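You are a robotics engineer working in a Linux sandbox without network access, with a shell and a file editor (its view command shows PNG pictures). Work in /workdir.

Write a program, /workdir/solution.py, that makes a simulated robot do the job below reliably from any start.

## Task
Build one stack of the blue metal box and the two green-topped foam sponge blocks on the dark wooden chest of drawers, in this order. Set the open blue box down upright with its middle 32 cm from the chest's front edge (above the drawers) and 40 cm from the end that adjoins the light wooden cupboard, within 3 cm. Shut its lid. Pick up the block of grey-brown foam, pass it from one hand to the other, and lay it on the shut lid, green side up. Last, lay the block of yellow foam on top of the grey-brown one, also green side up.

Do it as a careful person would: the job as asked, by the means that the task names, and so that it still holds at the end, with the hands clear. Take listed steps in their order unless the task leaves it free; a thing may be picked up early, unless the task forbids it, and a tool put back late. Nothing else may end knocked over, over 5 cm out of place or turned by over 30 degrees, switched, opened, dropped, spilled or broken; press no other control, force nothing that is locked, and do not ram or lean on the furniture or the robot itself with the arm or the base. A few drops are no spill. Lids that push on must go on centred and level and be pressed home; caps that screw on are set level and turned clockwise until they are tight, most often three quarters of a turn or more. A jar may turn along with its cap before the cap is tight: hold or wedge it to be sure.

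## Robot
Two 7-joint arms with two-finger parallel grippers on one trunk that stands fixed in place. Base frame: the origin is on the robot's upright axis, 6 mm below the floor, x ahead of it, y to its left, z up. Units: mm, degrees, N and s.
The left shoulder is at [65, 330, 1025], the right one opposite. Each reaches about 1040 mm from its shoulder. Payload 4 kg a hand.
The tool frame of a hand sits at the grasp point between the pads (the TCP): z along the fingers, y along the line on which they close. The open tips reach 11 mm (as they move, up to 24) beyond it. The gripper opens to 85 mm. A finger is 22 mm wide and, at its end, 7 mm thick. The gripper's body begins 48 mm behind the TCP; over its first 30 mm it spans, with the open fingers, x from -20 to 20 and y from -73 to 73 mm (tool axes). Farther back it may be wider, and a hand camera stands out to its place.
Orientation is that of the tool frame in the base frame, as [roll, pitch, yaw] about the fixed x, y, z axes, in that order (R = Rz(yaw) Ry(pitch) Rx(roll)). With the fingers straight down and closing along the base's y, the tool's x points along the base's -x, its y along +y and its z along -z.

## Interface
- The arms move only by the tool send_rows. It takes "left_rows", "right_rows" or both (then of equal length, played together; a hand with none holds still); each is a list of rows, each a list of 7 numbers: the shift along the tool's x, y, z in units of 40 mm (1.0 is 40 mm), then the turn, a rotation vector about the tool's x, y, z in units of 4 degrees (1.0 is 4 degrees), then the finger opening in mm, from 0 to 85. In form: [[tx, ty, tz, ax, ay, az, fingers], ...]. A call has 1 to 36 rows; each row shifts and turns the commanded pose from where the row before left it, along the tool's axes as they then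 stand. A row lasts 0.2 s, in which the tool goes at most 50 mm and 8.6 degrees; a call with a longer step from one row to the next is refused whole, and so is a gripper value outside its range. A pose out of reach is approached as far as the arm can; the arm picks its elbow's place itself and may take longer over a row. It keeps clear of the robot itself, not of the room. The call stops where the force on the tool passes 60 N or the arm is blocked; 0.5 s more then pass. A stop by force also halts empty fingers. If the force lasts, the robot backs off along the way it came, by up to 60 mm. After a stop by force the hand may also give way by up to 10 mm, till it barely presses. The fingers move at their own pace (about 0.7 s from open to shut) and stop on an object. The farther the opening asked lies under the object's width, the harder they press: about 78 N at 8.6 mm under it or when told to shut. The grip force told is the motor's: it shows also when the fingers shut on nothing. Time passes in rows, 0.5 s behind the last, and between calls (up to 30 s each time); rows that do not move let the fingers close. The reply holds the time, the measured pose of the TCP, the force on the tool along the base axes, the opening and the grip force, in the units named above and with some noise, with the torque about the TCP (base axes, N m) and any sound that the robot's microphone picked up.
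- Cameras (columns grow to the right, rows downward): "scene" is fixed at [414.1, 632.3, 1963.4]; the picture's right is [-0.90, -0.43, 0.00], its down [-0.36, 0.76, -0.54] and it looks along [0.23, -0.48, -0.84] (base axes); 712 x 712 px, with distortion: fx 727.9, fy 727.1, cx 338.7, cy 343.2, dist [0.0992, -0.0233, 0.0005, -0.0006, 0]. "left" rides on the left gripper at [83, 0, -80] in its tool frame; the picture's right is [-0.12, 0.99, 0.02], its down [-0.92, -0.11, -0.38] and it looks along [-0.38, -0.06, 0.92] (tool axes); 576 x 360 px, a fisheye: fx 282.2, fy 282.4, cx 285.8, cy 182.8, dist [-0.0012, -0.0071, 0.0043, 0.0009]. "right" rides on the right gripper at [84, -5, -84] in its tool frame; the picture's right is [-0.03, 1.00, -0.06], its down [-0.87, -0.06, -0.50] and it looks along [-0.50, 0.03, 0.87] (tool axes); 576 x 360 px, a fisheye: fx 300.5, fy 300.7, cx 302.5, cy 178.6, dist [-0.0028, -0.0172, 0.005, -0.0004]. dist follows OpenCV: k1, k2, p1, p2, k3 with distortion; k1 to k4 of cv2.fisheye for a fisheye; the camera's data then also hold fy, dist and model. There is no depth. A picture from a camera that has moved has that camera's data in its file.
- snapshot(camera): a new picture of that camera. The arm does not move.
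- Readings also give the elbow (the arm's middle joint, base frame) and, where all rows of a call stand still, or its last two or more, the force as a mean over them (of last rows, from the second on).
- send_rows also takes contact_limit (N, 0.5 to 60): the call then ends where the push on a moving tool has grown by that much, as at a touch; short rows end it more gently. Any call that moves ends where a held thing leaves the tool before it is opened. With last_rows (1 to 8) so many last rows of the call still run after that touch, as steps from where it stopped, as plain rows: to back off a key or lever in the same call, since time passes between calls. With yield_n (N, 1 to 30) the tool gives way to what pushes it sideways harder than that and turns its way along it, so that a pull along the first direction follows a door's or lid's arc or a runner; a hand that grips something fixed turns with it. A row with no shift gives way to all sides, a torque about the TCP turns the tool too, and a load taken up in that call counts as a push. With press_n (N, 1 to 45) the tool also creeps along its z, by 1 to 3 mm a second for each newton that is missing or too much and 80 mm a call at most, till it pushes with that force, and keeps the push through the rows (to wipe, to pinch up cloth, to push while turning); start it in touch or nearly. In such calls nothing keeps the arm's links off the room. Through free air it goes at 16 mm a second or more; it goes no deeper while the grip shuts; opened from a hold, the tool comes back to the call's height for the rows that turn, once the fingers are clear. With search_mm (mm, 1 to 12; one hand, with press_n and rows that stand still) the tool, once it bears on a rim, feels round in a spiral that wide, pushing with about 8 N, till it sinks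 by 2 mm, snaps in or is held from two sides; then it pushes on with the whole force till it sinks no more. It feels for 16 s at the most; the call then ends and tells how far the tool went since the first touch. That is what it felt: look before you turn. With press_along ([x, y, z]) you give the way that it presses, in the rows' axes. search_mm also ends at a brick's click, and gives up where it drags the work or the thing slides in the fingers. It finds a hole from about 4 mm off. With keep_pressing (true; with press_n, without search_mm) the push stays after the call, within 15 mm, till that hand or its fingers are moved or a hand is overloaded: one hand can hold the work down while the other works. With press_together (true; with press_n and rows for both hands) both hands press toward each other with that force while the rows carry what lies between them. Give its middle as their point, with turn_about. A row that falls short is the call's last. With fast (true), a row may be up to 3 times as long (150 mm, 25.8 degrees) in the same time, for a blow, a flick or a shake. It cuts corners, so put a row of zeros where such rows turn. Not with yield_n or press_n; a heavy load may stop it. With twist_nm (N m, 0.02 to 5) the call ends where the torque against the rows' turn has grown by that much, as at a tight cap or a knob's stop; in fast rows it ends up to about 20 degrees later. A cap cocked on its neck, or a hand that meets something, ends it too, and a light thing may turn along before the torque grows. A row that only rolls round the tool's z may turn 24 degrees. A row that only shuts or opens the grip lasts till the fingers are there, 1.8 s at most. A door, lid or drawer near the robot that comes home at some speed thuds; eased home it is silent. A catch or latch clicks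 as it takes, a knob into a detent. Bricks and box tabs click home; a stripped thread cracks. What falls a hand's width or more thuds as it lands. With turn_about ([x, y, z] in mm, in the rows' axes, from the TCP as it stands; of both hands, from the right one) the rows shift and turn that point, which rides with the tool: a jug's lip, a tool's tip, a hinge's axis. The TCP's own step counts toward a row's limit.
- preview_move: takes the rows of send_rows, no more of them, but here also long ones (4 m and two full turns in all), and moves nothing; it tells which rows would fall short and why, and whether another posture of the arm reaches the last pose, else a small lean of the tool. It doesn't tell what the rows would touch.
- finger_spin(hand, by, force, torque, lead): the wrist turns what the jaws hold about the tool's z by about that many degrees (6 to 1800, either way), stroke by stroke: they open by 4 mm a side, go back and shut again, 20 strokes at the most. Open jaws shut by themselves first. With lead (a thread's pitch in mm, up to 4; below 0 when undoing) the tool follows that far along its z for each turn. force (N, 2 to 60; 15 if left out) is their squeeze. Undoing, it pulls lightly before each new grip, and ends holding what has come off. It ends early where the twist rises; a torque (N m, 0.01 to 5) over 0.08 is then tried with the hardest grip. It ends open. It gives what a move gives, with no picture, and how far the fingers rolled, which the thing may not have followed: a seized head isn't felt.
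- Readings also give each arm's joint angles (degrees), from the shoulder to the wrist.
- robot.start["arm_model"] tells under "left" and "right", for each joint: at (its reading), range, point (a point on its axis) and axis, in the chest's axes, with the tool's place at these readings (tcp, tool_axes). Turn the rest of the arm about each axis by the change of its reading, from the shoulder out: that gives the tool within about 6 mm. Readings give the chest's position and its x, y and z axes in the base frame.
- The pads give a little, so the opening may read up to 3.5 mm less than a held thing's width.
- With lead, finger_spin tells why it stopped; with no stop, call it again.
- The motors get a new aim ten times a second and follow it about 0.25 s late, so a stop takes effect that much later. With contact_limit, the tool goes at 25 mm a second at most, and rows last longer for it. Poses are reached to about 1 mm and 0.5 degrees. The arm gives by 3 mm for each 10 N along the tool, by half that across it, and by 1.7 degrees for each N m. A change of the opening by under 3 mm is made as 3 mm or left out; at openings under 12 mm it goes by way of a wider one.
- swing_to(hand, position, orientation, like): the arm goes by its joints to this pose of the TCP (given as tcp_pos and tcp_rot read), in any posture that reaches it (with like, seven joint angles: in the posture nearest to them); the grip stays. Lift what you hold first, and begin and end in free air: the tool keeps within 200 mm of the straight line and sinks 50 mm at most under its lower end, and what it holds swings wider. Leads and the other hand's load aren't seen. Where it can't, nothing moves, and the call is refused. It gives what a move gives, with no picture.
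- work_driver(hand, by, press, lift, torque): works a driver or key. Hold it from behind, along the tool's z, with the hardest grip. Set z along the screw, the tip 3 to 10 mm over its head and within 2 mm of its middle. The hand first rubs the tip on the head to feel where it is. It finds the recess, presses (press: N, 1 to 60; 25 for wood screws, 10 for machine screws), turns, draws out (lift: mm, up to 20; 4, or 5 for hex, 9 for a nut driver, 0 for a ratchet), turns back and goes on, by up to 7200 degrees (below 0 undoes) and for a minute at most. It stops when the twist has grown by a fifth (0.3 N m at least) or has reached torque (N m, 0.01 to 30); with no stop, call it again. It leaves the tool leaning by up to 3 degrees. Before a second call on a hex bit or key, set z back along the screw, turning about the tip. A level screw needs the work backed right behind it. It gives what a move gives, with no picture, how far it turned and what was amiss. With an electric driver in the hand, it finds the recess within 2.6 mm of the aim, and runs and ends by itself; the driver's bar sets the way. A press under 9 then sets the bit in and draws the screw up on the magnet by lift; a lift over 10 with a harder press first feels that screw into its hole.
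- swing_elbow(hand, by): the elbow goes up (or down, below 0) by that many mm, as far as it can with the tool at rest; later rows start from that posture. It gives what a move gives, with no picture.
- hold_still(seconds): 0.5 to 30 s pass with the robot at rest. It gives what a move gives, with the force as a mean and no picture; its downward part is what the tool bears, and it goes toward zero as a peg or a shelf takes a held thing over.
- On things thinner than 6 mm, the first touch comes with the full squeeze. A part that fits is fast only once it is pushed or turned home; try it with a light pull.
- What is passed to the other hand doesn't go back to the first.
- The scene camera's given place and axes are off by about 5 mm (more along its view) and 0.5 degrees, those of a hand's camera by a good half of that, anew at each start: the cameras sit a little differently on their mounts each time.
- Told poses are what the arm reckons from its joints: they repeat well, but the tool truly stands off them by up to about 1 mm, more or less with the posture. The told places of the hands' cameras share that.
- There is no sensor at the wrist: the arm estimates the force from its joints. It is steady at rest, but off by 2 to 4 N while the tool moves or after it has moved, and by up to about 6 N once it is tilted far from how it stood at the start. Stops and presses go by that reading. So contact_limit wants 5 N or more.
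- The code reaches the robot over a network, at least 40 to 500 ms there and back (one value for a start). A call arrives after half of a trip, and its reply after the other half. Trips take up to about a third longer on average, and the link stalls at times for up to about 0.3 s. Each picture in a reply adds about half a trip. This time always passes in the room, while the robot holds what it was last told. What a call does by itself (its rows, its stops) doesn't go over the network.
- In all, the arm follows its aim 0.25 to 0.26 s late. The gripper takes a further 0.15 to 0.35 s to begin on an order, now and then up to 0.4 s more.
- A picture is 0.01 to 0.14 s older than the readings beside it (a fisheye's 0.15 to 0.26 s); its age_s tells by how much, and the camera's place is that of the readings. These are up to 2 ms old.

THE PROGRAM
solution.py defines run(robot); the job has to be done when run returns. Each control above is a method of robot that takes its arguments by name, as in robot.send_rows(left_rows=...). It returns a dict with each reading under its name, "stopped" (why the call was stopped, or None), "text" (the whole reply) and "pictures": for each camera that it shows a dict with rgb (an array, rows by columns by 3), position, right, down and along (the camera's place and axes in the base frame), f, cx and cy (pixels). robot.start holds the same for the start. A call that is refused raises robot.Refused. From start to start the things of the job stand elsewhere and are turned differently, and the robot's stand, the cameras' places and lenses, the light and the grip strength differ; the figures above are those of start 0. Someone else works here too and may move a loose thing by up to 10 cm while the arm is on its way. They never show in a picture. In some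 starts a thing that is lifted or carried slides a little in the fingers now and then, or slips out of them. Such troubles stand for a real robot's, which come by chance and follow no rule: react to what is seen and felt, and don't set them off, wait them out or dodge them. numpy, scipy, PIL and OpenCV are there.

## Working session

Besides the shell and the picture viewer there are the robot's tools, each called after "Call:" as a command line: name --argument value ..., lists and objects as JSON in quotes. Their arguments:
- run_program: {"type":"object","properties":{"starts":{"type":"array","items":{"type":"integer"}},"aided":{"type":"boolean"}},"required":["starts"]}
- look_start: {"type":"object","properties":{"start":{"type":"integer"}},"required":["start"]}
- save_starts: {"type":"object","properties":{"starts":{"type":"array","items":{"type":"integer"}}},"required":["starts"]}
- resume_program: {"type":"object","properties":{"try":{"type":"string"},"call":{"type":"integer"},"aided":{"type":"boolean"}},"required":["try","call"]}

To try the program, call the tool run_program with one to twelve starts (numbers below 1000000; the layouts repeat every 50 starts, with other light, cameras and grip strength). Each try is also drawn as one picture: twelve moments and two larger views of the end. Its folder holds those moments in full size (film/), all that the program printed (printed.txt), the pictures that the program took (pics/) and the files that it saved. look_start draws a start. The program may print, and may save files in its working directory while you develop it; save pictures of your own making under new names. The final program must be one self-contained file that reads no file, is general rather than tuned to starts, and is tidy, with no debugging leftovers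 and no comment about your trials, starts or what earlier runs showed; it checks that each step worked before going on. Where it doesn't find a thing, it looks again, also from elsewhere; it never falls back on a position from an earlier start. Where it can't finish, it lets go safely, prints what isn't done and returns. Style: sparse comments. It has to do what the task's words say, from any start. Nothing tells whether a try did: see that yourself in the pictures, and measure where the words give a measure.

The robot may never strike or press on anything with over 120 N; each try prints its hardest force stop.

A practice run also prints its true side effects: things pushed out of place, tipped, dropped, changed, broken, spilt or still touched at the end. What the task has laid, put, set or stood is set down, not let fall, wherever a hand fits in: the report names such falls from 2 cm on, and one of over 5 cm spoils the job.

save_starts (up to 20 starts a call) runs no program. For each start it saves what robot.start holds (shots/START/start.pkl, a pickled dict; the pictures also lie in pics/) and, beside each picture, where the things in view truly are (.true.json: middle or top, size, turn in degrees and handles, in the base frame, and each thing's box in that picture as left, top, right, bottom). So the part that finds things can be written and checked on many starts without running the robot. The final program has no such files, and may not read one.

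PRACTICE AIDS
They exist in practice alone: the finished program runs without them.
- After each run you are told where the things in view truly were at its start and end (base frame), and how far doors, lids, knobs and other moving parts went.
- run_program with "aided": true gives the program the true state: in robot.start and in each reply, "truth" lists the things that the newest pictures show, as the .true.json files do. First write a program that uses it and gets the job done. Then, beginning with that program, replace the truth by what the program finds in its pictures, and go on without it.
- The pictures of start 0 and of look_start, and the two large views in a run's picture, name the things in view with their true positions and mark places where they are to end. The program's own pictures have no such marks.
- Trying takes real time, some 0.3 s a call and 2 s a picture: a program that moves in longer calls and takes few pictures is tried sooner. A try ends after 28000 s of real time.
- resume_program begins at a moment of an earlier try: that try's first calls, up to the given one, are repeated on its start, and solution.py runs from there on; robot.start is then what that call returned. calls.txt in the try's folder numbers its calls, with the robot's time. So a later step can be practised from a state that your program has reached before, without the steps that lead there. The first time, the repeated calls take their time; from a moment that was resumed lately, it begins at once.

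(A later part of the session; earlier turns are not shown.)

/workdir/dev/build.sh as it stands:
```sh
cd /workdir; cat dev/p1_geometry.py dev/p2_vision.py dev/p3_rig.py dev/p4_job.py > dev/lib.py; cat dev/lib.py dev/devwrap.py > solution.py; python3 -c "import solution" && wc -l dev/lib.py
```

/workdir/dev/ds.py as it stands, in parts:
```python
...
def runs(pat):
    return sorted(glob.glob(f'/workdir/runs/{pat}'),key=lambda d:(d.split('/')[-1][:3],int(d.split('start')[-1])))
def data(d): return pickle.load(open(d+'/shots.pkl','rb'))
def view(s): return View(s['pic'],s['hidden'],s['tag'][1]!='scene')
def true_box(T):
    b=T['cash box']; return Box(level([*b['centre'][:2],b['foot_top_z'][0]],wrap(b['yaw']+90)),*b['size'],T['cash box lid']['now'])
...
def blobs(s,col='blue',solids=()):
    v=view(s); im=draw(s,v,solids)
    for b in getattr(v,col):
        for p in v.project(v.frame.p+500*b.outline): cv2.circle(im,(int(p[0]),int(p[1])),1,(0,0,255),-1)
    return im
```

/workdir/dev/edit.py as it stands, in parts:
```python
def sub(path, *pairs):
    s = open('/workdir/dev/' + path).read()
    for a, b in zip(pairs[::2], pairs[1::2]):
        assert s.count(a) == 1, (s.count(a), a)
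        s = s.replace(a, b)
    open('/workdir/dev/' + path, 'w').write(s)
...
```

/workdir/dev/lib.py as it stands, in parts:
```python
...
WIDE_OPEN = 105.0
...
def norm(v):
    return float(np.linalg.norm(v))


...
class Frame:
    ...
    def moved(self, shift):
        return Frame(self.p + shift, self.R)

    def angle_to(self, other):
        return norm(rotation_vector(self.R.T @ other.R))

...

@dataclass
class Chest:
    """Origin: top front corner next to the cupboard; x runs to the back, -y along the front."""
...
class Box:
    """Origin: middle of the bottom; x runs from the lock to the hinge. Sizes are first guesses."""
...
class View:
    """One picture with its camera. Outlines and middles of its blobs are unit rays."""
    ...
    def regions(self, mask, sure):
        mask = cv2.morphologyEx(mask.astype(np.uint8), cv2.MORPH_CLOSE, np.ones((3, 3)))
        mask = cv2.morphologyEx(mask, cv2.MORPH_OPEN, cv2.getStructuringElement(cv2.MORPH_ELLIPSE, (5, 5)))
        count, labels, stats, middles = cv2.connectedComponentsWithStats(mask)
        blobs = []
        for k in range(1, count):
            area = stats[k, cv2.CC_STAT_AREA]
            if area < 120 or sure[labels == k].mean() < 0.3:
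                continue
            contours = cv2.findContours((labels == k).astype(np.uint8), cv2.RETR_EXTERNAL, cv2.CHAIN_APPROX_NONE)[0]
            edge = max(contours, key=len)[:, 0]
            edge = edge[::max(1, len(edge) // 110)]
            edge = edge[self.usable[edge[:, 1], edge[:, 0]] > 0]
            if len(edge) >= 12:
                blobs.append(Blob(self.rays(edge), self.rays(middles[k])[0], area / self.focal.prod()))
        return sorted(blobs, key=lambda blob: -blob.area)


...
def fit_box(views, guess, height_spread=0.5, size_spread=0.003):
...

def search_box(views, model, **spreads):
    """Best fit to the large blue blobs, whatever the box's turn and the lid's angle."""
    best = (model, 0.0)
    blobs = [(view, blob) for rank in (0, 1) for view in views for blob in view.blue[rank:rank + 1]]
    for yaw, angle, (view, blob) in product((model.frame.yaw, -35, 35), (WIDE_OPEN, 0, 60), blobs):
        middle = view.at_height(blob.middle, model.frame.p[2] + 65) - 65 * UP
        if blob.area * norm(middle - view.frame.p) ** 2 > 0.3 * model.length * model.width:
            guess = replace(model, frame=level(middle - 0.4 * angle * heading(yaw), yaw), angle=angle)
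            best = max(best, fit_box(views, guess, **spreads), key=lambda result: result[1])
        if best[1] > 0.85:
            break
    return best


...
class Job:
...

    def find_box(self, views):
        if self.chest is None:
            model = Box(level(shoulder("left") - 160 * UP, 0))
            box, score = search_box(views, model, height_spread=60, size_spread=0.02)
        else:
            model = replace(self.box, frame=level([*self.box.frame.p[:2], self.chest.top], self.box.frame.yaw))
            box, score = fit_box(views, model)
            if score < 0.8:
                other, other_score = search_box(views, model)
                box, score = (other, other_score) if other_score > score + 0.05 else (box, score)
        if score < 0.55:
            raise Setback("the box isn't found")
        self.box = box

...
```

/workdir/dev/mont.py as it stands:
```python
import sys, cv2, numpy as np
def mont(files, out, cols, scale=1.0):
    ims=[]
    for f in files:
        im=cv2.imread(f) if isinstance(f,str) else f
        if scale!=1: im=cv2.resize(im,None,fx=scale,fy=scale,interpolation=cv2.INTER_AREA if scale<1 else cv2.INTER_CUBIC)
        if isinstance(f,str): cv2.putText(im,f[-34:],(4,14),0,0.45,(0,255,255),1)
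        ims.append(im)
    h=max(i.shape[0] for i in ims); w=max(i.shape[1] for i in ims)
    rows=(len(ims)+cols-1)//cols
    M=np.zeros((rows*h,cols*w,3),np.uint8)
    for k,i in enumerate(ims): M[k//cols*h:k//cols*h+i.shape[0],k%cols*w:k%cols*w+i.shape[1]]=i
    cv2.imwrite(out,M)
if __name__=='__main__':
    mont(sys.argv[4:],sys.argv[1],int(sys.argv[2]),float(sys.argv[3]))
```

```bash
cd /workdir && sed -n 381,800p dev/p4_job.py; cat dev/ds.py dev/edit.py
```

```text
    # -------- the sponges

    def cost(self, name, hand, grip, frames):
        """Strain of holding a sponge at each of the frames; infinite if the hand doesn't fit there."""
        tools = [frame @ grip for frame in frames]
        if not all(FOLDED < stretch(hand, tool) < STRETCHED - 10 for tool in tools):
            return np.inf
        balls = np.vstack([hand_balls(tool, OPEN) for tool in tools])
        room = clearance(balls, self.obstacles(name))
        gave_grey = self.passed and hand != self.keeper
        if room < 1 or gave_grey and clearance(balls, self.sponges["grey"].blocks()) < 10:
            return np.inf
        balls = np.vstack([balls, *(hand_balls(self.gate(hand, tool), OPEN) for tool in tools)])
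        if distance_between(balls, hand_balls(self.rest(OTHER[hand]), OPEN)) < 55:
            return np.inf
        hover = hovering(hand, tools[0])
        strain, _ = posture(hand, [self.gate(hand, hover), hover, *tools])
        return strain + 0.3 * np.exp(-room / 8) + 0.1 * gave_grey if strain < 0.75 else np.inf

    def choose(self, name, tilts, from_middle, targets):
        """The best (hand, grip, start, target) for moving a sponge; each hand's targets come with a penalty."""
        lying, best = self.sponges[name].frame, (np.inf, None)
        hands = [self.keeper] if name == "grey" and self.keeper else SIDE
        for hand, tilt, end in product(hands, tilts, (0, 180)):
            grip, start = sponge_grip(tilt, from_middle), level(lying.p, wrap(lying.yaw, 180) + end)
            if SIDE[hand] * lying.p[1] < -230 or self.cost(name, hand, grip, [start]) == np.inf:
                continue
            stale = sum(0.4 * np.exp(-tool.angle_to(start @ grip) / 30) for tool in self.grips_tried if tool)
            for target, penalty in sorted(targets[hand], key=lambda item: item[1]):
                if stale + penalty < best[0] and abs(wrap(start.yaw - target.yaw)) < 165:
                    cost = stale + penalty + self.cost(name, hand, grip, [start, target])
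                    best = min(best, (cost, (hand, grip, start, target)), key=lambda option: option[0])
        plan = best[1]
        self.grips_tried.append(plan and plan[2] @ plan[1])
        return plan

    def carry_path(self, name, hand, grip, start, target):
        """Tool poses that take a sponge low over whatever lies between, to just above the target."""
        blocks = self.obstacles(name, "room")
        frames, heights = [start.toward(target, part) for part in np.linspace(0, 1, 9)], []
        for frame in frames:
            frame = level([*frame.p[:2], self.chest.top + 42], frame.yaw)
            while clearance(np.vstack([Sponge(frame).balls(), hand_balls(frame @ grip, SPONGE_JAWS)]), blocks) < 18:
                frame = frame.moved(8 * UP)
            heights.append(frame.p[2])
        heights[0], heights[-1] = max(heights[0], start.p[2] + 20), max(heights[-1], target.p[2] + 15)
        return [within_reach(hand, Frame([*frame.p[:2], z], frame.R) @ grip, -8)
                for frame, z in zip(frames, maximum_filter1d(heights, 3))]

    def holds(self, hand):
        if self.rig.reading(hand, "gripper_force") < 1.2:
            self.rig.fingers([hand], SPONGE_JAWS - 12)
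        return self.rig.reading(hand, "gripper_force") >= 1.2

    def check_hold(self, hand):
        if not self.holds(hand):
            raise Setback(f"the {hand} hand doesn't hold the sponge")

    def fetch(self, name, hand, grip, start, target):
        """Pick a sponge up after a last close look, and carry it to just above the target."""
        rig, tool = self.rig, start @ grip
        way = self.carry_path(name, hand, grip, start, target)
        self.approach({hand: [hovering(hand, tool), tool, *way, target @ grip]})
        known = replace(self.sponges[name], frame=start)
        sightings = sightings_near(rig.look(hand), "green", known.solids(), 15)
        seen, score = fit_sponge(sightings, known, turns=(4, 4, 40), size_spread=2)
        if score < 0.6 or norm(seen.frame.p - start.p) > 20 or seen.frame.angle_to(start) > 18:
            raise Setback(f"the {name} sponge isn't where it was")
        tool = level([*seen.frame.p[:2], start.p[2]], seen.frame.yaw) @ grip
        rig.move({hand: [tool.moved(36 * UP - 8 * tool.z)]})
        rig.move({hand: [tool]}, step=10, contact_limit=10)
        rig.fingers([hand], SPONGE_JAWS)
        self.held[hand] = (name, grip)
        self.check_hold(hand)
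        if name == "grey":
            self.keeper = hand
        self.carry(hand, target)

    def carry(self, hand, target):
        rig, (name, grip) = self.rig, self.held[hand]
        path = self.carry_path(name, hand, grip, rig.pose(hand) @ grip.inverse(), target)
        if rig.follow({hand: path}, step=22) and not rig.is_at(hand, path[-1]):
            self.check_hold(hand)
            rig.follow({hand: [self.gate(hand, rig.pose(hand))]})
            self.approach({hand: [path[-1].moved(30 * UP), target @ grip]})
            rig.follow({hand: path[-1:]}, step=22)
        if not rig.is_at(hand, path[-1]):
            raise Setback(f"the {hand} hand didn't get the sponge there")
        self.check_hold(hand)

    def look_at_held(self, hand, *cameras):
        """The held sponge as it was gripped, and its sightings; it may have slid in the fingers since."""
        name, grip = self.held[hand]
        views = self.rig.look(*cameras)
        self.check_hold(hand)
        sponge = replace(self.sponges[name], frame=self.rig.pose(hand) @ grip.inverse())
        return sponge, sightings_near(views, "green", sponge.solids(), 20)

    def lay(self, hand, target):
        sponge, sightings = self.look_at_held(hand, hand)
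        for sighting in sightings:
            outline = [sighting.view.at_height(ray, sponge.frame.p[2] + 13) for ray in sighting.blobs[0].outline]
            slid = np.percentile(sponge.frame.local(outline)[:, 0], 92) - sponge.length / 2
            target = target.moved(-np.clip(slid, -25, 25) * target.x)
        self.set_down(hand, target)
        self.grips_tried.clear()

    def set_down(self, hand, target):
        tool = target @ self.held[hand][1]
        self.rig.follow({hand: [tool.moved(10 * UP), tool]}, step=6, contact_limit=12)
        self.release(hand)

    def release(self, hand):
        self.rig.fingers([hand], OPEN)
        del self.held[hand]
        tool = self.rig.aim[hand]
        self.rig.follow({hand: [within_reach(hand, tool.moved(40 * UP - 15 * tool.z), -8)]}, step=12)

    def free_spots(self, name, yaw):
        blocks = self.obstacles(name) + replace(self.box, frame=self.chest.goal).blocks()
        spots = [self.chest.spot(from_front, from_end, Sponge.thickness / 2 + 3, yaw)
                 for from_front, from_end in product((70, 115), range(100, 641, 60))]
        return [spot for spot in spots if clearance(Sponge(spot).balls(), blocks) > 35]

    def set_aside(self, name):
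        """Lay a sponge on another free spot at the front, turned as it will be wanted next."""
        self.bad_spots.append(self.sponges[name].frame)
        targets = {hand: [] for hand in SIDE}
        for hand, skew in product(SIDE, (0, -40, 40, -80, 80)):
            yaw = -90 * SIDE[hand] if name == "grey" and not self.passed else 0
            for spot in self.free_spots(name, yaw + skew):
                known_bad = sum(norm(spot.p - bad.p) < 40 and abs(wrap(spot.yaw - bad.yaw, 180)) < 20
                                for bad in self.bad_spots)
                targets[hand].append((spot, abs(spot.p[1] - 40 * SIDE[hand]) / 400 + abs(skew) / 150 + known_bad))
        if not self.transfer(name, (-20, 0, 20, 40, 60), targets):
            raise Setback(f"no hand gets at the {name} sponge")

    def transfer(self, name, tilts, targets):
        plan = self.choose(name, tilts, 12, targets)
        if plan:
            self.fetch(name, *plan)
            self.lay(plan[0], plan[3])
        return plan is not None

    def stack(self, name, targets):
        if self.wants_new_spot() or not self.transfer(name, (20, 30, 40, 50, 60), dict.fromkeys(SIDE, targets)):
            self.set_aside(name)

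    def wants_new_spot(self):
        """After two grips that came to nothing, the sponge is laid elsewhere first."""
        return len(self.grips_tried) % 3 == 2

    def pass_grey(self):
        """Pick the sponge up by one end and hand it over. False if it lies badly for that."""
        take = level([0, 0, 0], 180) @ sponge_grip(60, 23)
        meetings = {giver: [] for giver in SIDE}
        for giver, from_front, from_end in product(SIDE, (70, 100), range(180, 541, 60)):
            spot = self.chest.spot(from_front, from_end, 62, -90 * SIDE[giver])
            penalty = abs(spot.p[1]) / 1000 + (norm((spot.p - self.sponges["yellow"].frame.p)[:2]) < 120)
            meetings[giver].append((spot, penalty + self.cost("grey", OTHER[giver], take, [spot])))
        plan = self.choose("grey", (-20, 45, 55), 22, meetings)
        if plan is None:
            return False
        rig, (giver, give, _, meeting) = self.rig, plan
        taker = OTHER[giver]
        self.fetch("grey", *plan)
        rig.move({giver: [meeting @ give]})
        tool = meeting @ take
        self.approach({taker: [tool.moved(30 * UP - 110 * tool.z)]})
        gripped, sightings = self.look_at_held(giver, taker, giver)
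        offered, score = fit_sponge(sightings, gripped, (8, 1, 5), (1, 10, 2), 1)
        if score < 0.5:
            raise Setback("the sponge isn't seen in the giving hand")
        tool = Frame(offered.frame.world(take.p), tool.R)
        rig.move({taker: [tool.moved(-55 * tool.z)]})
        rig.move({taker: [tool]}, step=10, contact_limit=10)
        rig.fingers([taker], SPONGE_JAWS)
        self.held[taker] = ("grey", sponge_grip(60, 23))
        self.check_hold(taker)
        rig.fingers([giver], OPEN)
        del self.held[giver]
        self.keeper, self.passed = taker, True
        away = within_reach(giver, rig.aim[giver].moved(-60 * rig.aim[giver].z), 0)
        rig.follow({giver: [away, within_reach(giver, away.moved(50 * UP - 130 * meeting.x), 10)]}, step=22)
        self.withdraw(giver)
        self.check_hold(taker)
        return True

    def lay_grey(self):
        if self.sponges["yellow"].frame.p[2] > self.chest.top + Sponge.thickness:
            return self.set_aside("yellow")
        # The sponge lies a little in front of the lid's wire handle, so that it can't rock on it.
        height = self.box.shut_height + HANDLE_HEIGHT + Sponge.thickness / 2 + 2
        targets = [(self.box.frame @ level([-15, 0, height], yaw), abs(yaw) / 100) for yaw in range(-48, 49, 6)]
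        if self.passed:
            return self.stack("grey", targets)
        if self.wants_new_spot() or not self.pass_grey():
            return self.set_aside("grey")
        hand, grip = self.keeper, self.held[self.keeper][1]
        target, _ = min(targets, key=lambda item: min(9, self.cost("grey", hand, grip, item[:1])) + item[1])
        self.carry(hand, target)
        self.lay(hand, target)

    def lay_yellow(self):
        grey = self.sponges["grey"].frame
        top = grey.p + (Sponge.thickness + 8) * UP
        targets = [(level(top, wrap(grey.yaw, 180) + skew), abs(skew) / 60) for skew in (0, -10, 10, -20, 20)]
        self.stack("yellow", targets)

    # -------- the whole

    def let_go(self):
        """Empty the hands; a sponge that is still held is laid on the nearest free spot."""
        rig = self.rig
        for hand, (name, grip) in reversed(list(self.held.items())):
            now = rig.pose(hand) @ grip.inverse()
            if len(self.held) > 1 or not self.holds(hand):
                self.release(hand)
                self.withdraw(hand)
                continue
            spot = min(self.free_spots(name, now.yaw - self.chest.frame.yaw), default=self.sponges[name].frame,
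                       key=lambda s: self.cost(name, hand, grip, [s]) + norm(s.p - now.p) / 300)
            try:
                self.withdraw(OTHER[hand])
                self.carry(hand, spot)
            except self.troubles:
                now = rig.pose(hand) @ grip.inverse()
                spot = now.moved((spot.p[2] - now.p[2]) * UP)
            self.set_down(hand, spot)

    def work(self):
        in_doubt = False
        for rounds_left in range(ROUNDS, -1, -1):
            try:
                self.let_go()
                self.survey(thorough=in_doubt)
                in_doubt, steps = False, self.undone()
                if not steps or not rounds_left:
                    return
                steps[0][0]()
            except self.troubles as trouble:
                print(f"Setback: {trouble}")
                in_doubt = not in_doubt


def run(robot):
    job = Job(robot)
    job.work()
    words = [words for _, words in job.undone()]
    print("Not done: " + "; ".join(words) + "." if words else "Done: the stack stands at its place.")
import sys,os,time,glob,pickle; sys.path.insert(0,'/workdir/dev')
from lib import *
from mont import mont
np.set_printoptions(precision=1,suppress=True,linewidth=200)
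def runs(pat):
    return sorted(glob.glob(f'/workdir/runs/{pat}'),key=lambda d:(d.split('/')[-1][:3],int(d.split('start')[-1])))
def data(d): return pickle.load(open(d+'/shots.pkl','rb'))
def view(s): return View(s['pic'],s['hidden'],s['tag'][1]!='scene')
def true_box(T):
    b=T['cash box']; return Box(level([*b['centre'][:2],b['foot_top_z'][0]],wrap(b['yaw']+90)),*b['size'],T['cash box lid']['now'])
def true_chest(T):
    c=T['packing chest top']; f=level(c['top'],c['yaw']+90); return Chest(f@Frame([-c['size'][1]/2-6,c['size'][0]/2+6,0]))
def true_sponge(T,n):
    c=np.array(T[n]['corners']); e=max([c[1]-c[0],c[2]-c[1]],key=lambda v:np.hypot(*v[:2])); w=min([c[1]-c[0],c[2]-c[1]],key=lambda v:np.hypot(*v[:2]))
    return Sponge(level(T[n]['centre'],bearing(e)),np.hypot(*e[:2]),np.hypot(*w[:2]))
def draw(s,v,solids=(),lines=(),mask=True,scale=1):
    im=np.ascontiguousarray(np.asarray(s['pic']['rgb'])[...,::-1]).astype(np.uint8)
    if mask: im[v.usable==0]=(im[v.usable==0]*0.6+[0,0,70]).astype(np.uint8)
    if scale!=1: im=cv2.resize(im,None,fx=scale,fy=scale,interpolation=cv2.INTER_CUBIC)
    P=lambda x: ((v.project(x)+0.5)*scale-0.5)
    for so in solids:
        sg=Sighting(v,[Blob(np.array([v.frame.z]),v.frame.z,0)],so.mean(0)); h=so[cv2.convexHull(sg.flatten(so).astype(np.float32),returnPoints=False)[:,0]]
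        pts=np.vstack([np.linspace(a,b,8) for a,b in zip(h,np.roll(h,-1,0))])
        cv2.polylines(im,[(P(pts)*16).astype(np.int32)],True,(0,255,255),1,cv2.LINE_AA,4)
    for a,b in lines: cv2.polylines(im,[(P(np.linspace(a,b,30))*16).astype(np.int32)],False,(0,255,0),1,cv2.LINE_AA,4)
    return im
def blobs(s,col='blue',solids=()):
    v=view(s); im=draw(s,v,solids)
    for b in getattr(v,col):
        for p in v.project(v.frame.p+500*b.outline): cv2.circle(im,(int(p[0]),int(p[1])),1,(0,0,255),-1)
    return im
def sub(path, *pairs):
    s = open('/workdir/dev/' + path).read()
    for a, b in zip(pairs[::2], pairs[1::2]):
        assert s.count(a) == 1, (s.count(a), a)
        s = s.replace(a, b)
    open('/workdir/dev/' + path, 'w').write(s)
def between(path, a, b, new):
    s = open('/workdir/dev/' + path).read()
    assert s.count(a) == 1, (s.count(a), a)
    i = s.index(a); j = s.index(b, i + len(a))
    open('/workdir/dev/' + path, 'w').write(s[:i] + new + s[j:])
```

```bash
cd /workdir && cat dev/t9.py; echo ------; cat dev/t10.py; echo -----; cat dev/devwrap.py; echo ----; cat dev/mont.py; ls runs | tail -30; cat runs/027_start43/log.txt | cut -c1-170 | tail -40; cat runs/026_start43/printed.txt | head -30
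```

```text
from ds import *
import re
rows=[]
for d in runs('014*')+runs('015*')+runs('017*')+runs('018*')+runs('019*')+runs('020_start77'):
    D=data(d); Sh=D['shots']; k=[i for i,s in enumerate(Sh) if s['tag'][2].startswith('box_again<') and s['truth']['cash box']['centre'][1]<Sh[0]['truth']['cash box']['centre'][1]-150 and s['pose'][s['tag'][1]][0][2]<1200][0]
    M=[s for s in Sh if 'measure_chest' in s['tag'][2]][-2:]; tb0=true_box(M[-1]['truth'])
    model,_=fit_box([view(s) for s in M],Box(tb0.frame),size_spread=0.03)
    tb=true_box(Sh[k]['truth']); model=replace(model,frame=tb.frame,angle=105.)
    sv=[view(s) for s in Sh[k-4:k] if 'survey' in s['tag'][2] and s['tag'][1]!='scene'][-2:]; h=Sh[k]['tag'][1]
    b1,s1=fit_box(sv,model); own=view(Sh[k]); idle=sv[h=='left']
    b2,s2=fit_box([own],b1); b3,s3=fit_box([own,idle],b1)
    rim=lambda b:tb.frame.local(b.lid().world([-b.width-2,62*SIDE[h],0]))
    rows.append([model.length/tb.length*100-100,s1,s2,s3,*[(rim(b)-rim(tb))[0] for b in (b1,b2,b3)],*[(rim(b)-rim(tb))[2] for b in (b1,b2,b3)],norm(b2.frame.p-b1.frame.p),norm(b3.frame.p-b1.frame.p),b2.frame.angle_to(b1.frame),b3.frame.angle_to(b1.frame),b1.angle,b2.angle,b3.angle])
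rows=np.array(rows); np.set_printoptions(precision=2)
print('size | score x3 | rim x x3 | rim z x3| shift x2 | turn x2 | angle x3')
print('min',rows.min(0)); print('mean',rows.mean(0)); print('max',rows.max(0)); print('sd',rows.std(0))
------
# all recorded surveys: merit of accepted sponges against truth
from ds import *
import lib, inspect
from multiprocessing import Pool
src=inspect.getsource(lib.search_sponges).replace('merit > 1.4','merit > 0.5').replace('found.append((sponge, sightings))','found.append((sponge, sightings, merit))').replace('def search_sponges','def ss')
exec(src,lib.__dict__)
def one(d):
    S=data(d)['shots']; out=[]
    for i,s in enumerate(S[:-1]):
        if s['tag'][1]=='left' and s['tag'][2].startswith('survey') and i>2 and 'sponge' in s['truth']:
            T=S[i+1]['truth']; top=T['packing chest top']['top'][2]; shut=T['cash box lid']['now']<20
            b=top+np.array([0,87] if shut else [0]); R=lib.ss([view(s),view(S[i+1])],np.r_[b,b+33])
            tr=[true_sponge(T,n) for n in ('grimy old sponge','sponge')]
            row=[]
            for sp,sg,m in R:
                t=min(tr,key=lambda t:norm(t.frame.p-sp.frame.p)); row.append((round(m,2),round(norm(t.frame.p-sp.frame.p)),round(abs(wrap(t.frame.yaw-sp.frame.yaw,180)))))
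            out.append((d.split('/')[-1],s['tag'][0],2-(norm(tr[0].frame.p-tr[1].frame.p)<45),row))
    return out
if __name__=='__main__':
    R=sum(Pool(2).map(one,sum((runs(a+'*') for a in sys.argv[1:]),[])),[])
    A=np.array([x for r in R for x in r[3]]); bad=(A[:,1]>14)|(A[:,2]>12)
    print(len(R),'surveys; bad merits',np.sort(A[bad,0])[::-1][:20].round(2).tolist())
    print('good merit percentiles',np.percentile(A[~bad,0],[0,5,10,20,50]).round(2).tolist())
    print('need further look',sum(sum(x[0]>1.4 for x in r[3])<r[2] for r in R),'too many',[r for r in R if sum(x[0]>1.4 for x in r[3])>r[2]])
    g=A[A[:,0]>1.4]; print('accepted: max err',g[:,1].max(),g[:,2].max())
-----


# ---- dev only
import pickle as _pickle
np.set_printoptions(precision=1, suppress=True, linewidth=220)
TRUTH = {}
SHOTS = []
class _Spy:
    def __init__(self, robot):
        self._r = robot; self.start = robot.start; self.Refused = robot.Refused; self.n = 0
        self._note(robot.start)
    def _note(self, r):
        for t in r.get('truth') or []: TRUTH[t['name']] = t
    def __getattr__(self, name):
        f = getattr(self._r, name)
        def call(**kw):
            import inspect
            self.n += 1
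            who = '<'.join([fr.function for fr in inspect.stack(0)[1:8] if fr.function not in ('follow', 'move', 'look', '_spy_look', 'swing', '<listcomp>', '<genexpr>', '<lambda>', 'call', 'g')][:2])
            try: r = f(**kw)
            except Exception as e:
                print(f'[{self.n}] {name} {who} REFUSED {e}', str(kw)[:300]); raise
            self._note(r)
            if name not in ('snapshot', 'preview_move', 'hold_still'):
                hs = [h for h in SIDE if h + '_rows' in kw or kw.get('hand') == h]
                extra = [l for l in r['text'].split('\n') if l and not l.startswith(('left', 'right', 'chest', 'time', 'stopped', 'truth'))]
                print(f"[{self.n}] {name[:5]} {who} t{r['time']:.0f}", 'STOP ' + r['stopped'] if r['stopped'] else '', *[e[:160] for e in extra],
                      *[f"| {h[0]} {np.array(r[h + '_tcp_pos'])} F{np.round(r[h + '_force']).astype(int)} w{r[h + '_grip_width']} g{r[h + '_gripper_force']} q{np.round(r[h + '_joint angles']).astype(int)}" for h in hs])
            elif name == 'preview_move' and 'fall short' in r['text']: print('PREVIEW', r['text'][:400])
            elif name == 'snapshot': self.last = r['pictures'][kw['camera']]; self.tag = (self.n, kw['camera'], who); self.pics.append((self.tag, self.last))
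            return r
        return call
_look = Rig.look
def _spy_look(self, *cameras):
    self.robot.pics = []
    views = _look(self, *cameras)
    hidden = np.vstack([self.balls(hand) for hand in SIDE])
    for tag, pic in self.robot.pics:
        SHOTS.append(dict(tag=tag, pic=pic, hidden=hidden, truth=dict(TRUTH), pose={h: (self.pose(h).p, self.pose(h).R) for h in SIDE}))
        print('   pic', tag)
    return views
Rig.look = _spy_look
_run = run
def run(robot):
    import contextlib, traceback
    with open('log.txt', 'w') as fh, contextlib.redirect_stdout(fh):
        try: _run(_Spy(robot))
        except Exception: print('!!', traceback.format_exc())
    _pickle.dump(dict(shots=SHOTS, start=robot.start), open('shots.pkl', 'wb'))
    for l in open('log.txt'):
        if l.startswith(('!!', 'Setback', 'Not done', 'Done', '==')): print(l.rstrip()[:200])

def _true_box():
    b = TRUTH['cash box']; return Box(level([*b['centre'][:2], b['foot_top_z'][0]], wrap(b['yaw'] + 90)), *b['size'], TRUTH['cash box lid']['now'])
if 'Job' in globals():
    _survey = Job.survey
    def _spy_survey(self, thorough):
        _survey(self, thorough)
        msg = f'survey: box err {norm(self.box_error()):.1f} angle {self.box.angle:.1f} left {len(self.undone())}'
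        if 'cash box' in TRUTH and 'packing chest top' in TRUTH:
            tb = _true_box(); c = TRUTH['packing chest top']; tc = level(c['top'], c['yaw'] + 90) @ Frame([-c['size'][1] / 2 - 6, c['size'][0] / 2 + 6, 0])
            msg += f' | goal {tc.local(self.chest.spot(320, 400).p) - [320, -400, 0]} box {self.box.frame.p - tb.frame.p} true off {(tc.local(tb.frame.p) - [320, -400, 0])[:2]} lid {tb.angle}'
            for n, k in (('grey', 'grimy old sponge'), ('yellow', 'sponge')):
                if k in TRUTH and n in self.sponges: msg += f" {n[0]} {np.round(self.sponges[n].frame.p - TRUTH[k]['centre']).astype(int)}"
        print(msg)
    Job.survey = _spy_survey

    def _wrap(cls, name, show):
        f = getattr(cls, name) if cls else globals()[name]
        def g(*a, **k):
            try: r = f(*a, **k)
            except Setback as e:
                if name.startswith(('find', 'measure')): print('look again', name, e)
                raise
            m = show(r, *a, **k)
            if m: print(m)
            return r
        setattr(cls, name, g) if cls else globals().__setitem__(name, g)
    _wrap(Job, 'choose', lambda r, j, n, *a: f'choice {n} ' + (f'{r[0]} t{np.degrees(np.arcsin(r[1].z[0])) * np.sign(r[1].x[0]):.0f} {r[2].yaw:.0f}>{r[3].yaw:.0f}' if r else 'none'))
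    _wrap(Job, 'find_box', lambda *a: 0); _wrap(Job, 'measure_chest', lambda *a: 0); _wrap(Job, 'find_sponges', lambda *a: 0)
    _wrap(None, 'fit_box', lambda r, v, g, **k: f'fitbox {r[1]:.2f} {r[0].frame.p - g.frame.p} {r[0].angle:.0f}')
    _wrap(None, 'fit_sponge', lambda r, s, g, *a, **k: (a[:1] != ((40, 40, 3),)) and f'fitsponge {r[1]:.2f} {g.frame.local(r[0].frame.p)} {rotation_vector(g.frame.R.T @ r[0].frame.R)}')
    _wrap(None, 'yellowness', lambda r, s, g: f'colour {r} {g.frame.p} {len(s)}')
    ROUNDS = 11
----
import sys, cv2, numpy as np
def mont(files, out, cols, scale=1.0):
    ims=[]
    for f in files:
        im=cv2.imread(f) if isinstance(f,str) else f
        if scale!=1: im=cv2.resize(im,None,fx=scale,fy=scale,interpolation=cv2.INTER_AREA if scale<1 else cv2.INTER_CUBIC)
        if isinstance(f,str): cv2.putText(im,f[-34:],(4,14),0,0.45,(0,255,255),1)
        ims.append(im)
    h=max(i.shape[0] for i in ims); w=max(i.shape[1] for i in ims)
    rows=(len(ims)+cols-1)//cols
    M=np.zeros((rows*h,cols*w,3),np.uint8)
    for k,i in enumerate(ims): M[k//cols*h:k//cols*h+i.shape[0],k%cols*w:k%cols*w+i.shape[1]]=i
    cv2.imwrite(out,M)
if __name__=='__main__':
    mont(sys.argv[4:],sys.argv[1],int(sys.argv[2]),float(sys.argv[3]))
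023_start31022
023_start45013
023_start56032
023_start67002
023_start731413
023_start78021
023_start88822
024_start71
024_start77
024_start82
024_start83
024_start84
025_start35
025_start36
025_start37
025_start38
025_start39
025_start40
025_start41
025_start42
026_start43
026_start44
026_start45
026_start46
026_start47
026_start48
026_start49
027_start43
027_start44
027_start46
[101] swing approach<fetch t246  | l [ 610.3   98.7 1150.2] F[-1 -1 -1] w85.1 g0.1 q[ 70  10  61 111  99 -21 -98]
[103] send_ approach<fetch t249  | l [609.8  99.  991.4] F[-1 -1  0] w85.1 g0.0 q[ 59  32  58 126  48 -46 -52]
   pic (105, 'left', 'fetch<transfer')
fitsponge 1.00 [ 1.2 -3.6  1.3] [-0.  -0.8 -0.2]
[106] send_ fetch<transfer t252  | l [637.7  80.6 927.9] F[-1 -2  2] w85.1 g0.1 q[ 56  45  54 123  38 -53 -51]
[107] send_ fetch<transfer t254  | l [643.3  76.5 887.3] F[-1 -2  1] w85.1 g0.1 q[ 54  52  52 123  34 -58 -49]
[108] send_ fingers<fetch t256  | l [642.8  76.6 890.6] F[-2 -2  2] w43.2 g8.1 q[ 54  52  52 123  34 -58 -49]
[109] send_ carry<fetch t261  | l [ 849.5 -120.9 1033.8] F[-2 -1  0] w43.2 g6.8 q[ 44  62  14  34  36  40 -59]
   pic (111, 'left', 'look_at_held<lay')
[112] send_ set_down<lay t265  | l [ 840.8 -121.4 1016.4] F[-1 -1  0] w43.2 g6.3 q[ 46  61  16  41  37  36 -64]
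[113] send_ fingers<release t267  | l [ 841.1 -120.6 1015.7] F[-1 -2 -1] w85.1 g0.1 q[ 45  61  16  41  37  36 -64]
[114] send_ release<set_down t268  | l [ 828.  -120.6 1063.2] F[-1 -3 -1] w85.1 g0.0 q[ 46  57  15  40  36  40 -60]
[115] send_ withdraw<survey t271  | l [ 642.2 -109.3 1149.7] F[-1 -2 -1] w85.1 g0.0 q[ 67  33  24  72  46  41 -75]
[116] swing withdraw<survey t274  | l [ 472.2  210.1 1242.3] F[ 0 -3 -1] w85.1 g0.1 q[ 43 -18   1 116  59  44 -72]
[117] send_ fingers<survey t275  | l [ 472.6  209.6 1242. ] F[ 0 -3 -2] w85.1 g0.1 q[ 43 -18   1 116  59  44 -72] | r [ 467.9 -289.  1241.7] F[-2 -4  2] w85.1 g0.0 q[ 15 
   pic (119, 'left', 'survey<_spy_survey')
   pic (120, 'right', 'survey<_spy_survey')
fitbox 0.68 [-2.3  0.2  0. ] 1
fitbox 0.59 [ 57.2 -40.9   0.3] 105
fitbox 0.58 [63.6 13.   0.3] 105
fitbox 0.68 [ 40.5 -33.3  -0. ] 1
fitbox 0.68 [47.9 17.4 -0. ] 1
fitbox 0.46 [ 70.4 -39.9  -0.1] 36
fitbox 0.45 [86.   8.9 -0.2] 35
fitbox 0.59 [ 49.6 -62.2   0.3] 105
fitbox 0.58 [56.1 -8.2  0.3] 105
fitbox 0.68 [ 40.5 -33.3  -0. ] 1
fitbox 0.68 [47.9 17.4 -0. ] 1
fitbox 0.45 [ 74.3 -53.1  -0.2] 35
fitbox 0.45 [81.8 -3.5 -0.2] 35
fitbox 0.59 [ 49.9 -14.7   0.3] 105
fitbox 0.58 [56.5 37.3  0.3] 105
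fitbox 0.68 [ 40.5 -33.3  -0. ] 1
fitbox 0.68 [47.9 17.4 -0. ] 1
fitbox 0.46 [ 74.9 -25.5  -0.2] 35
fitbox 0.45 [70.6 26.7 -0. ] 36
colour 0.5749890625395523 [ 854.1 -120.3  995.1] 2
colour 0.06465738495990977 [ 857.7 -119.9  962.3] 2
survey: box err 5.0 angle 1.0 left 0 | goal [ 4.5  0.8 -0.5] box [ 5.6  2.1 -0.5] true off [ 3.9 -0.5] lid -0.0 g [-2  3  1] y [4 2 2]
Done: the stack stands at its place.
Setback: the lid isn't felt
Setback: the two sponges aren't found
Setback: the lid isn't felt
Setback: the lid isn't felt
Setback: the lid isn't felt
Setback: the lid isn't felt
Setback: the lid isn't felt
Setback: the two sponges aren't found
Setback: the lid isn't felt
Setback: the two sponges aren't found
Setback: the lid isn't felt
Setback: the lid isn't felt
Setback: the two sponges aren't found
Not done: the lid isn't shut; the grey-brown sponge isn't passed over and laid on the lid; the yellow sponge isn't laid on the grey-brown one.
```

```bash
cd /workdir/dev && cat > t12.py <<'E'
from ds import *
S=data('/workdir/runs/027_start43')['shots']
sv=[s for s in S if s['tag'][2].startswith('survey')]
print([s['tag'][:2] for s in sv])
mont([blobs(s) for s in sv[-6:]],'/workdir/dev/v43.png',2,1.3)
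E
python3 t12.py
```

```text
[(5, 'left'), (6, 'right'), (41, 'left'), (42, 'right'), (64, 'left'), (65, 'right'), (99, 'left'), (100, 'right'), (119, 'left'), (120, 'right')]
```

View /workdir/dev/v43.png

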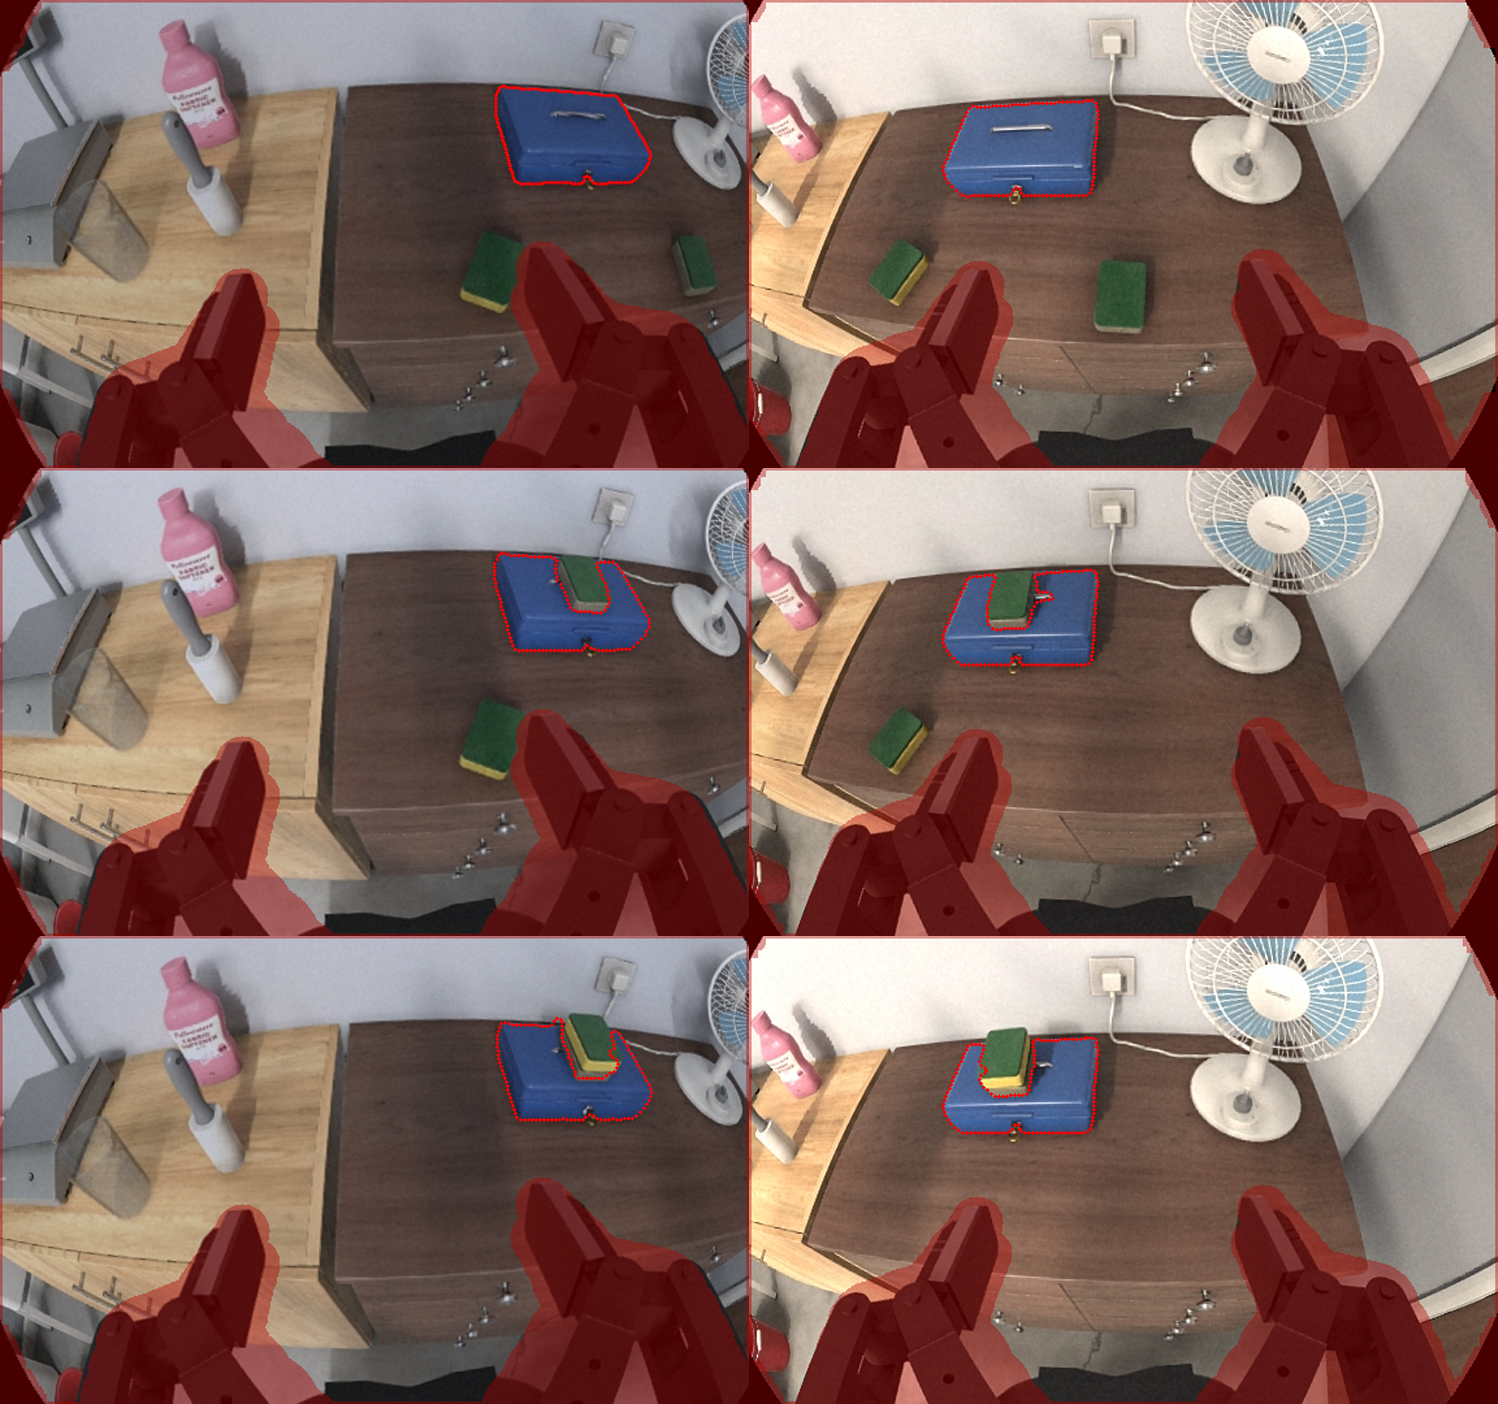

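```bash
cd /workdir/dev && cp lib.py lib_before43.py && python3 - <<'E'
from edit import *
sub('p2_vision.py',
'''            contours = cv2.findContours((labels == k).astype(np.uint8), cv2.RETR_EXTERNAL, cv2.CHAIN_APPROX_NONE)[0]
            edge = max(contours, key=len)[:, 0]
            edge = edge[::max(1, len(edge) // 110)]
            edge = edge[self.usable[edge[:, 1], edge[:, 0]] > 0]
''','''            edge = outer_edge(labels == k)
            edge = edge[::max(1, len(edge) // 110)]
            edge = edge[self.usable[edge[:, 1], edge[:, 0]] > 0]
''',
'''@dataclass
class Blob:''','''def outer_edge(region):
    """Pixels round a region, without those in the notches that things in front of it cut out."""
    def distance_from(mask):
        return cv2.distanceTransform((~mask).astype(np.uint8), cv2.DIST_L2, cv2.DIST_MASK_PRECISE)

    edge = max(cv2.findContours(region.astype(np.uint8), cv2.RETR_EXTERNAL, cv2.CHAIN_APPROX_NONE)[0], key=len)[:, 0]
    radius = int(0.6 * np.sqrt(region.sum()))
    depth = distance_from(distance_from(np.pad(region, radius)) >= radius)[radius:, radius:] - radius
    return edge[depth[edge[:, 1], edge[:, 0]] < 3]


@dataclass
class Blob:''',
'''def search_box(views, model, **spreads):
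    """Best fit to the large blue blobs, whatever the box's turn and the lid's angle."""''',
'''def search_box(views, model, angles, **spreads):
    """Best fit to the large blue blobs, whatever the box's turn, with the lid near one of the angles."""''',
'''(model.frame.yaw, -35, 35), (WIDE_OPEN, 0, 60), blobs)''','''(model.frame.yaw, -35, 35), angles, blobs)''')
sub('p4_job.py',
'''    def find_box(self, views):
        if self.chest is None:''','''    def find_box(self, views):
        angles = [0] if self.passed else [WIDE_OPEN, 0, 60]
        if self.chest is None:''',
'search_box(views, model, height_spread=60','search_box(views, model, angles, height_spread=60',
'search_box(views, model)','search_box(views, model, angles)')
E
sh build.sh
cat > t13.py <<'E'
# box fit in every recorded survey / close look, old against new outline
from ds import *
import lib, lib_before43 as old
from multiprocessing import Pool
def one(d):
    try: S=data(d)['shots']
    except Exception: return []
    if 'cash box' not in S[0]['truth']: return []
    M=[s for s in S if 'measure_chest' in s['tag'][2]][-2:]; out=[]
    groups=[]
    for s in S:
        if groups and s['tag'][0]==groups[-1][-1]['tag'][0]+1: groups[-1].append(s)
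        else: groups.append([s])
    res={}
    for L in (old,lib):
        V=lambda s:L.View(s['pic'],s['hidden'],s['tag'][1]!='scene')
        tb0=true_box(M[-1]['truth']); model,sc=L.fit_box([V(s) for s in M],L.Box(tb0.frame.moved([5,-5,0])),size_spread=0.03)
        res.setdefault(('measure',0),[]).extend([sc,norm(model.frame.p-tb0.frame.p),model.frame.angle_to(tb0.frame),model.length-tb0.length])
        for g in groups[3:]:
            kind=g[0]['tag'][2].split('<')[0]
            if kind not in('survey','box_again') or len(g)!=2: continue
            T=g[-1]['truth']; tb=true_box(T)
            b,sc=L.fit_box([V(s) for s in g],replace(model,frame=tb.frame.moved([5,-5,0]),angle=105. if tb.angle>90 else tb.angle))
            n=sum(T[k]['centre'][2]>tb.frame.p[2]+60 for k in('sponge','grimy old sponge') if k in T)
            res.setdefault((f"{kind} {'open' if tb.angle>90 else 'shut'} {n} {'low' if min(p[0][2] for p in g[0]['pose'].values())<1150 and max(p[0][2] for p in g[0]['pose'].values())>1150 else ''}",g[0]['tag'][0]),[]).extend([sc,norm(b.frame.p-tb.frame.p),b.frame.angle_to(tb.frame),b.angle-tb.angle])
    return [(k[0],d,v) for k,v in res.items()]
if __name__=='__main__':
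    R=sum(Pool(2).map(one,sum((runs(a+'*') for a in sys.argv[1:]),[])),[])
    np.set_printoptions(precision=2)
    for kind in sorted({r[0] for r in R}):
        A=np.array([r[2] for r in R if r[0]==kind]); print(kind,len(A)); print('  min',A.min(0)); print('  mean',A.mean(0)); print('  max',A.max(0))
E
time python3 t13.py 014 015 017 018 019 023 027
```

```text
1330 dev/lib.py
box_again open 0  55
  min [0.9  0.28 0.   0.   0.94 0.3  0.   0.  ]
  mean [0.96 2.18 0.26 0.   0.98 2.28 0.25 0.  ]
  max [1.   6.27 0.65 0.   1.   7.31 0.6  0.  ]
box_again open 0 low 21
  min [0.77 0.53 0.01 0.   0.77 0.86 0.04 0.  ]
  mean [0.83 3.8  0.34 0.   0.84 3.51 0.43 0.  ]
  max [0.88 7.32 0.93 0.   0.91 7.46 1.21 0.  ]
measure 55
  min [ 0.78  0.82  0.01 -2.35  0.81  0.05  0.01 -1.97]
  mean [0.88 4.48 0.28 0.   0.89 3.64 0.28 0.48]
  max [0.95 8.26 0.76 3.28 0.97 7.45 0.86 3.46]
survey open 0  68
  min [0.78 1.02 0.01 0.   0.79 1.13 0.   0.  ]
  mean [0.84 5.15 0.28 0.   0.85 4.98 0.3  0.  ]
  max [ 0.91 10.07  1.11  0.    0.93  9.49  1.21  0.  ]
survey shut 0  65
  min [ 0.92  0.45  0.01 -0.1   0.96  0.27  0.   -0.39]
  mean [0.96 4.86 0.32 1.38 0.99 5.03 0.33 1.23]
  max [ 0.97 12.06  0.95  2.7   1.   11.6   0.9   2.29]
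survey shut 1  67
  min [ 0.67  1.    0.02 -0.04  0.92  0.26  0.01 -0.21]
  mean [0.69 4.68 0.37 1.46 0.96 5.13 0.39 1.06]
  max [0.71 9.92 0.96 2.83 0.98 9.72 0.98 1.98]
survey shut 2  53
  min [ 0.53  0.98  0.01 -0.03  0.87  0.43  0.02 -0.53]
  mean [0.69 4.66 0.35 1.82 0.95 4.84 0.35 0.66]
  max [ 0.72 22.05  0.84 35.74  0.98  9.92  0.79  1.97]
real	0m32.628s
user	0m59.504s
sys	0m2.486s
```

```bash
cd /workdir/dev && time python3 t10.py 014 015 017 018 019 023 027
```

```text
253 surveys; bad merits [1.82, 0.92, 0.91, 0.6, 0.54]
good merit percentiles [0.61, 1.58, 1.74, 1.82, 1.9]
need further look 20 too many []
accepted: max err 15.0 3.0
real	0m40.384s
user	1m11.609s
sys	0m0.638s
```

```bash
cd /workdir/dev && cat > t14.py <<'E'
# scores of wrong lid hypotheses
from ds import *
from multiprocessing import Pool
def one(d):
    S=data(d)['shots']
    if 'cash box' not in S[0]['truth']: return []
    M=[s for s in S if 'measure_chest' in s['tag'][2]][-2:]; out=[]; groups=[]
    for s in S:
        if groups and s['tag'][0]==groups[-1][-1]['tag'][0]+1: groups[-1].append(s)
        else: groups.append([s])
    tb0=true_box(M[-1]['truth']); model,sc=fit_box([view(s) for s in M],Box(tb0.frame),size_spread=0.03)
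    for g in groups[3:]:
        if not g[0]['tag'][2].startswith('survey') or len(g)!=2: continue
        T=g[-1]['truth']; tb=true_box(T); V=[view(s) for s in g]; row=[]
        for a in (105.,0.,60.):
            b,sc=fit_box(V,replace(model,frame=tb.frame,angle=a)); row+=[sc,b.angle]
        n=sum(T[k]['centre'][2]>tb.frame.p[2]+60 for k in('sponge','grimy old sponge') if k in T)
        out.append((f"{'open' if tb.angle>90 else 'shut'} {n}",row))
    return out
if __name__=='__main__':
    R=sum(Pool(2).map(one,sum((runs(a+'*') for a in sys.argv[1:]),[])),[])
    np.set_printoptions(precision=2)
    for kind in sorted({r[0] for r in R}):
        A=np.array([r[1] for r in R if r[0]==kind]); print(kind,len(A)); print('  min',A.min(0)); print('  mean',A.mean(0)); print('  max',A.max(0))
E
time python3 t14.py 014 015 017 018 019 023 027
```

```text
open 0 68
  min [  0.79 105.     0.44 -13.4    0.78 105.  ]
  mean [  0.85 105.     0.49  -2.5    0.86 105.  ]
  max [  0.93 105.     0.89 105.     0.94 105.  ]
shut 0 65
  min [  0.84 105.     0.97  -0.37   0.86  68.16]
  mean [  0.91 105.     0.99   1.23   0.92  82.76]
  max [  0.95 105.     1.     2.28   0.95 105.  ]
shut 1 67
  min [  0.82 105.     0.93  -0.19   0.86  71.95]
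  mean [  0.91 105.     0.96   1.06   0.91  82.71]
  max [  0.94 105.     0.98   1.98   0.94 105.  ]
shut 2 53
  min [  0.76 105.     0.87  -0.53   0.77  75.32]
  mean [  0.87 105.     0.95   0.66   0.87  84.99]
  max [  0.92 105.     0.98   1.97   0.93 105.  ]
real	0m29.918s
user	0m55.434s
sys	0m0.926s
```

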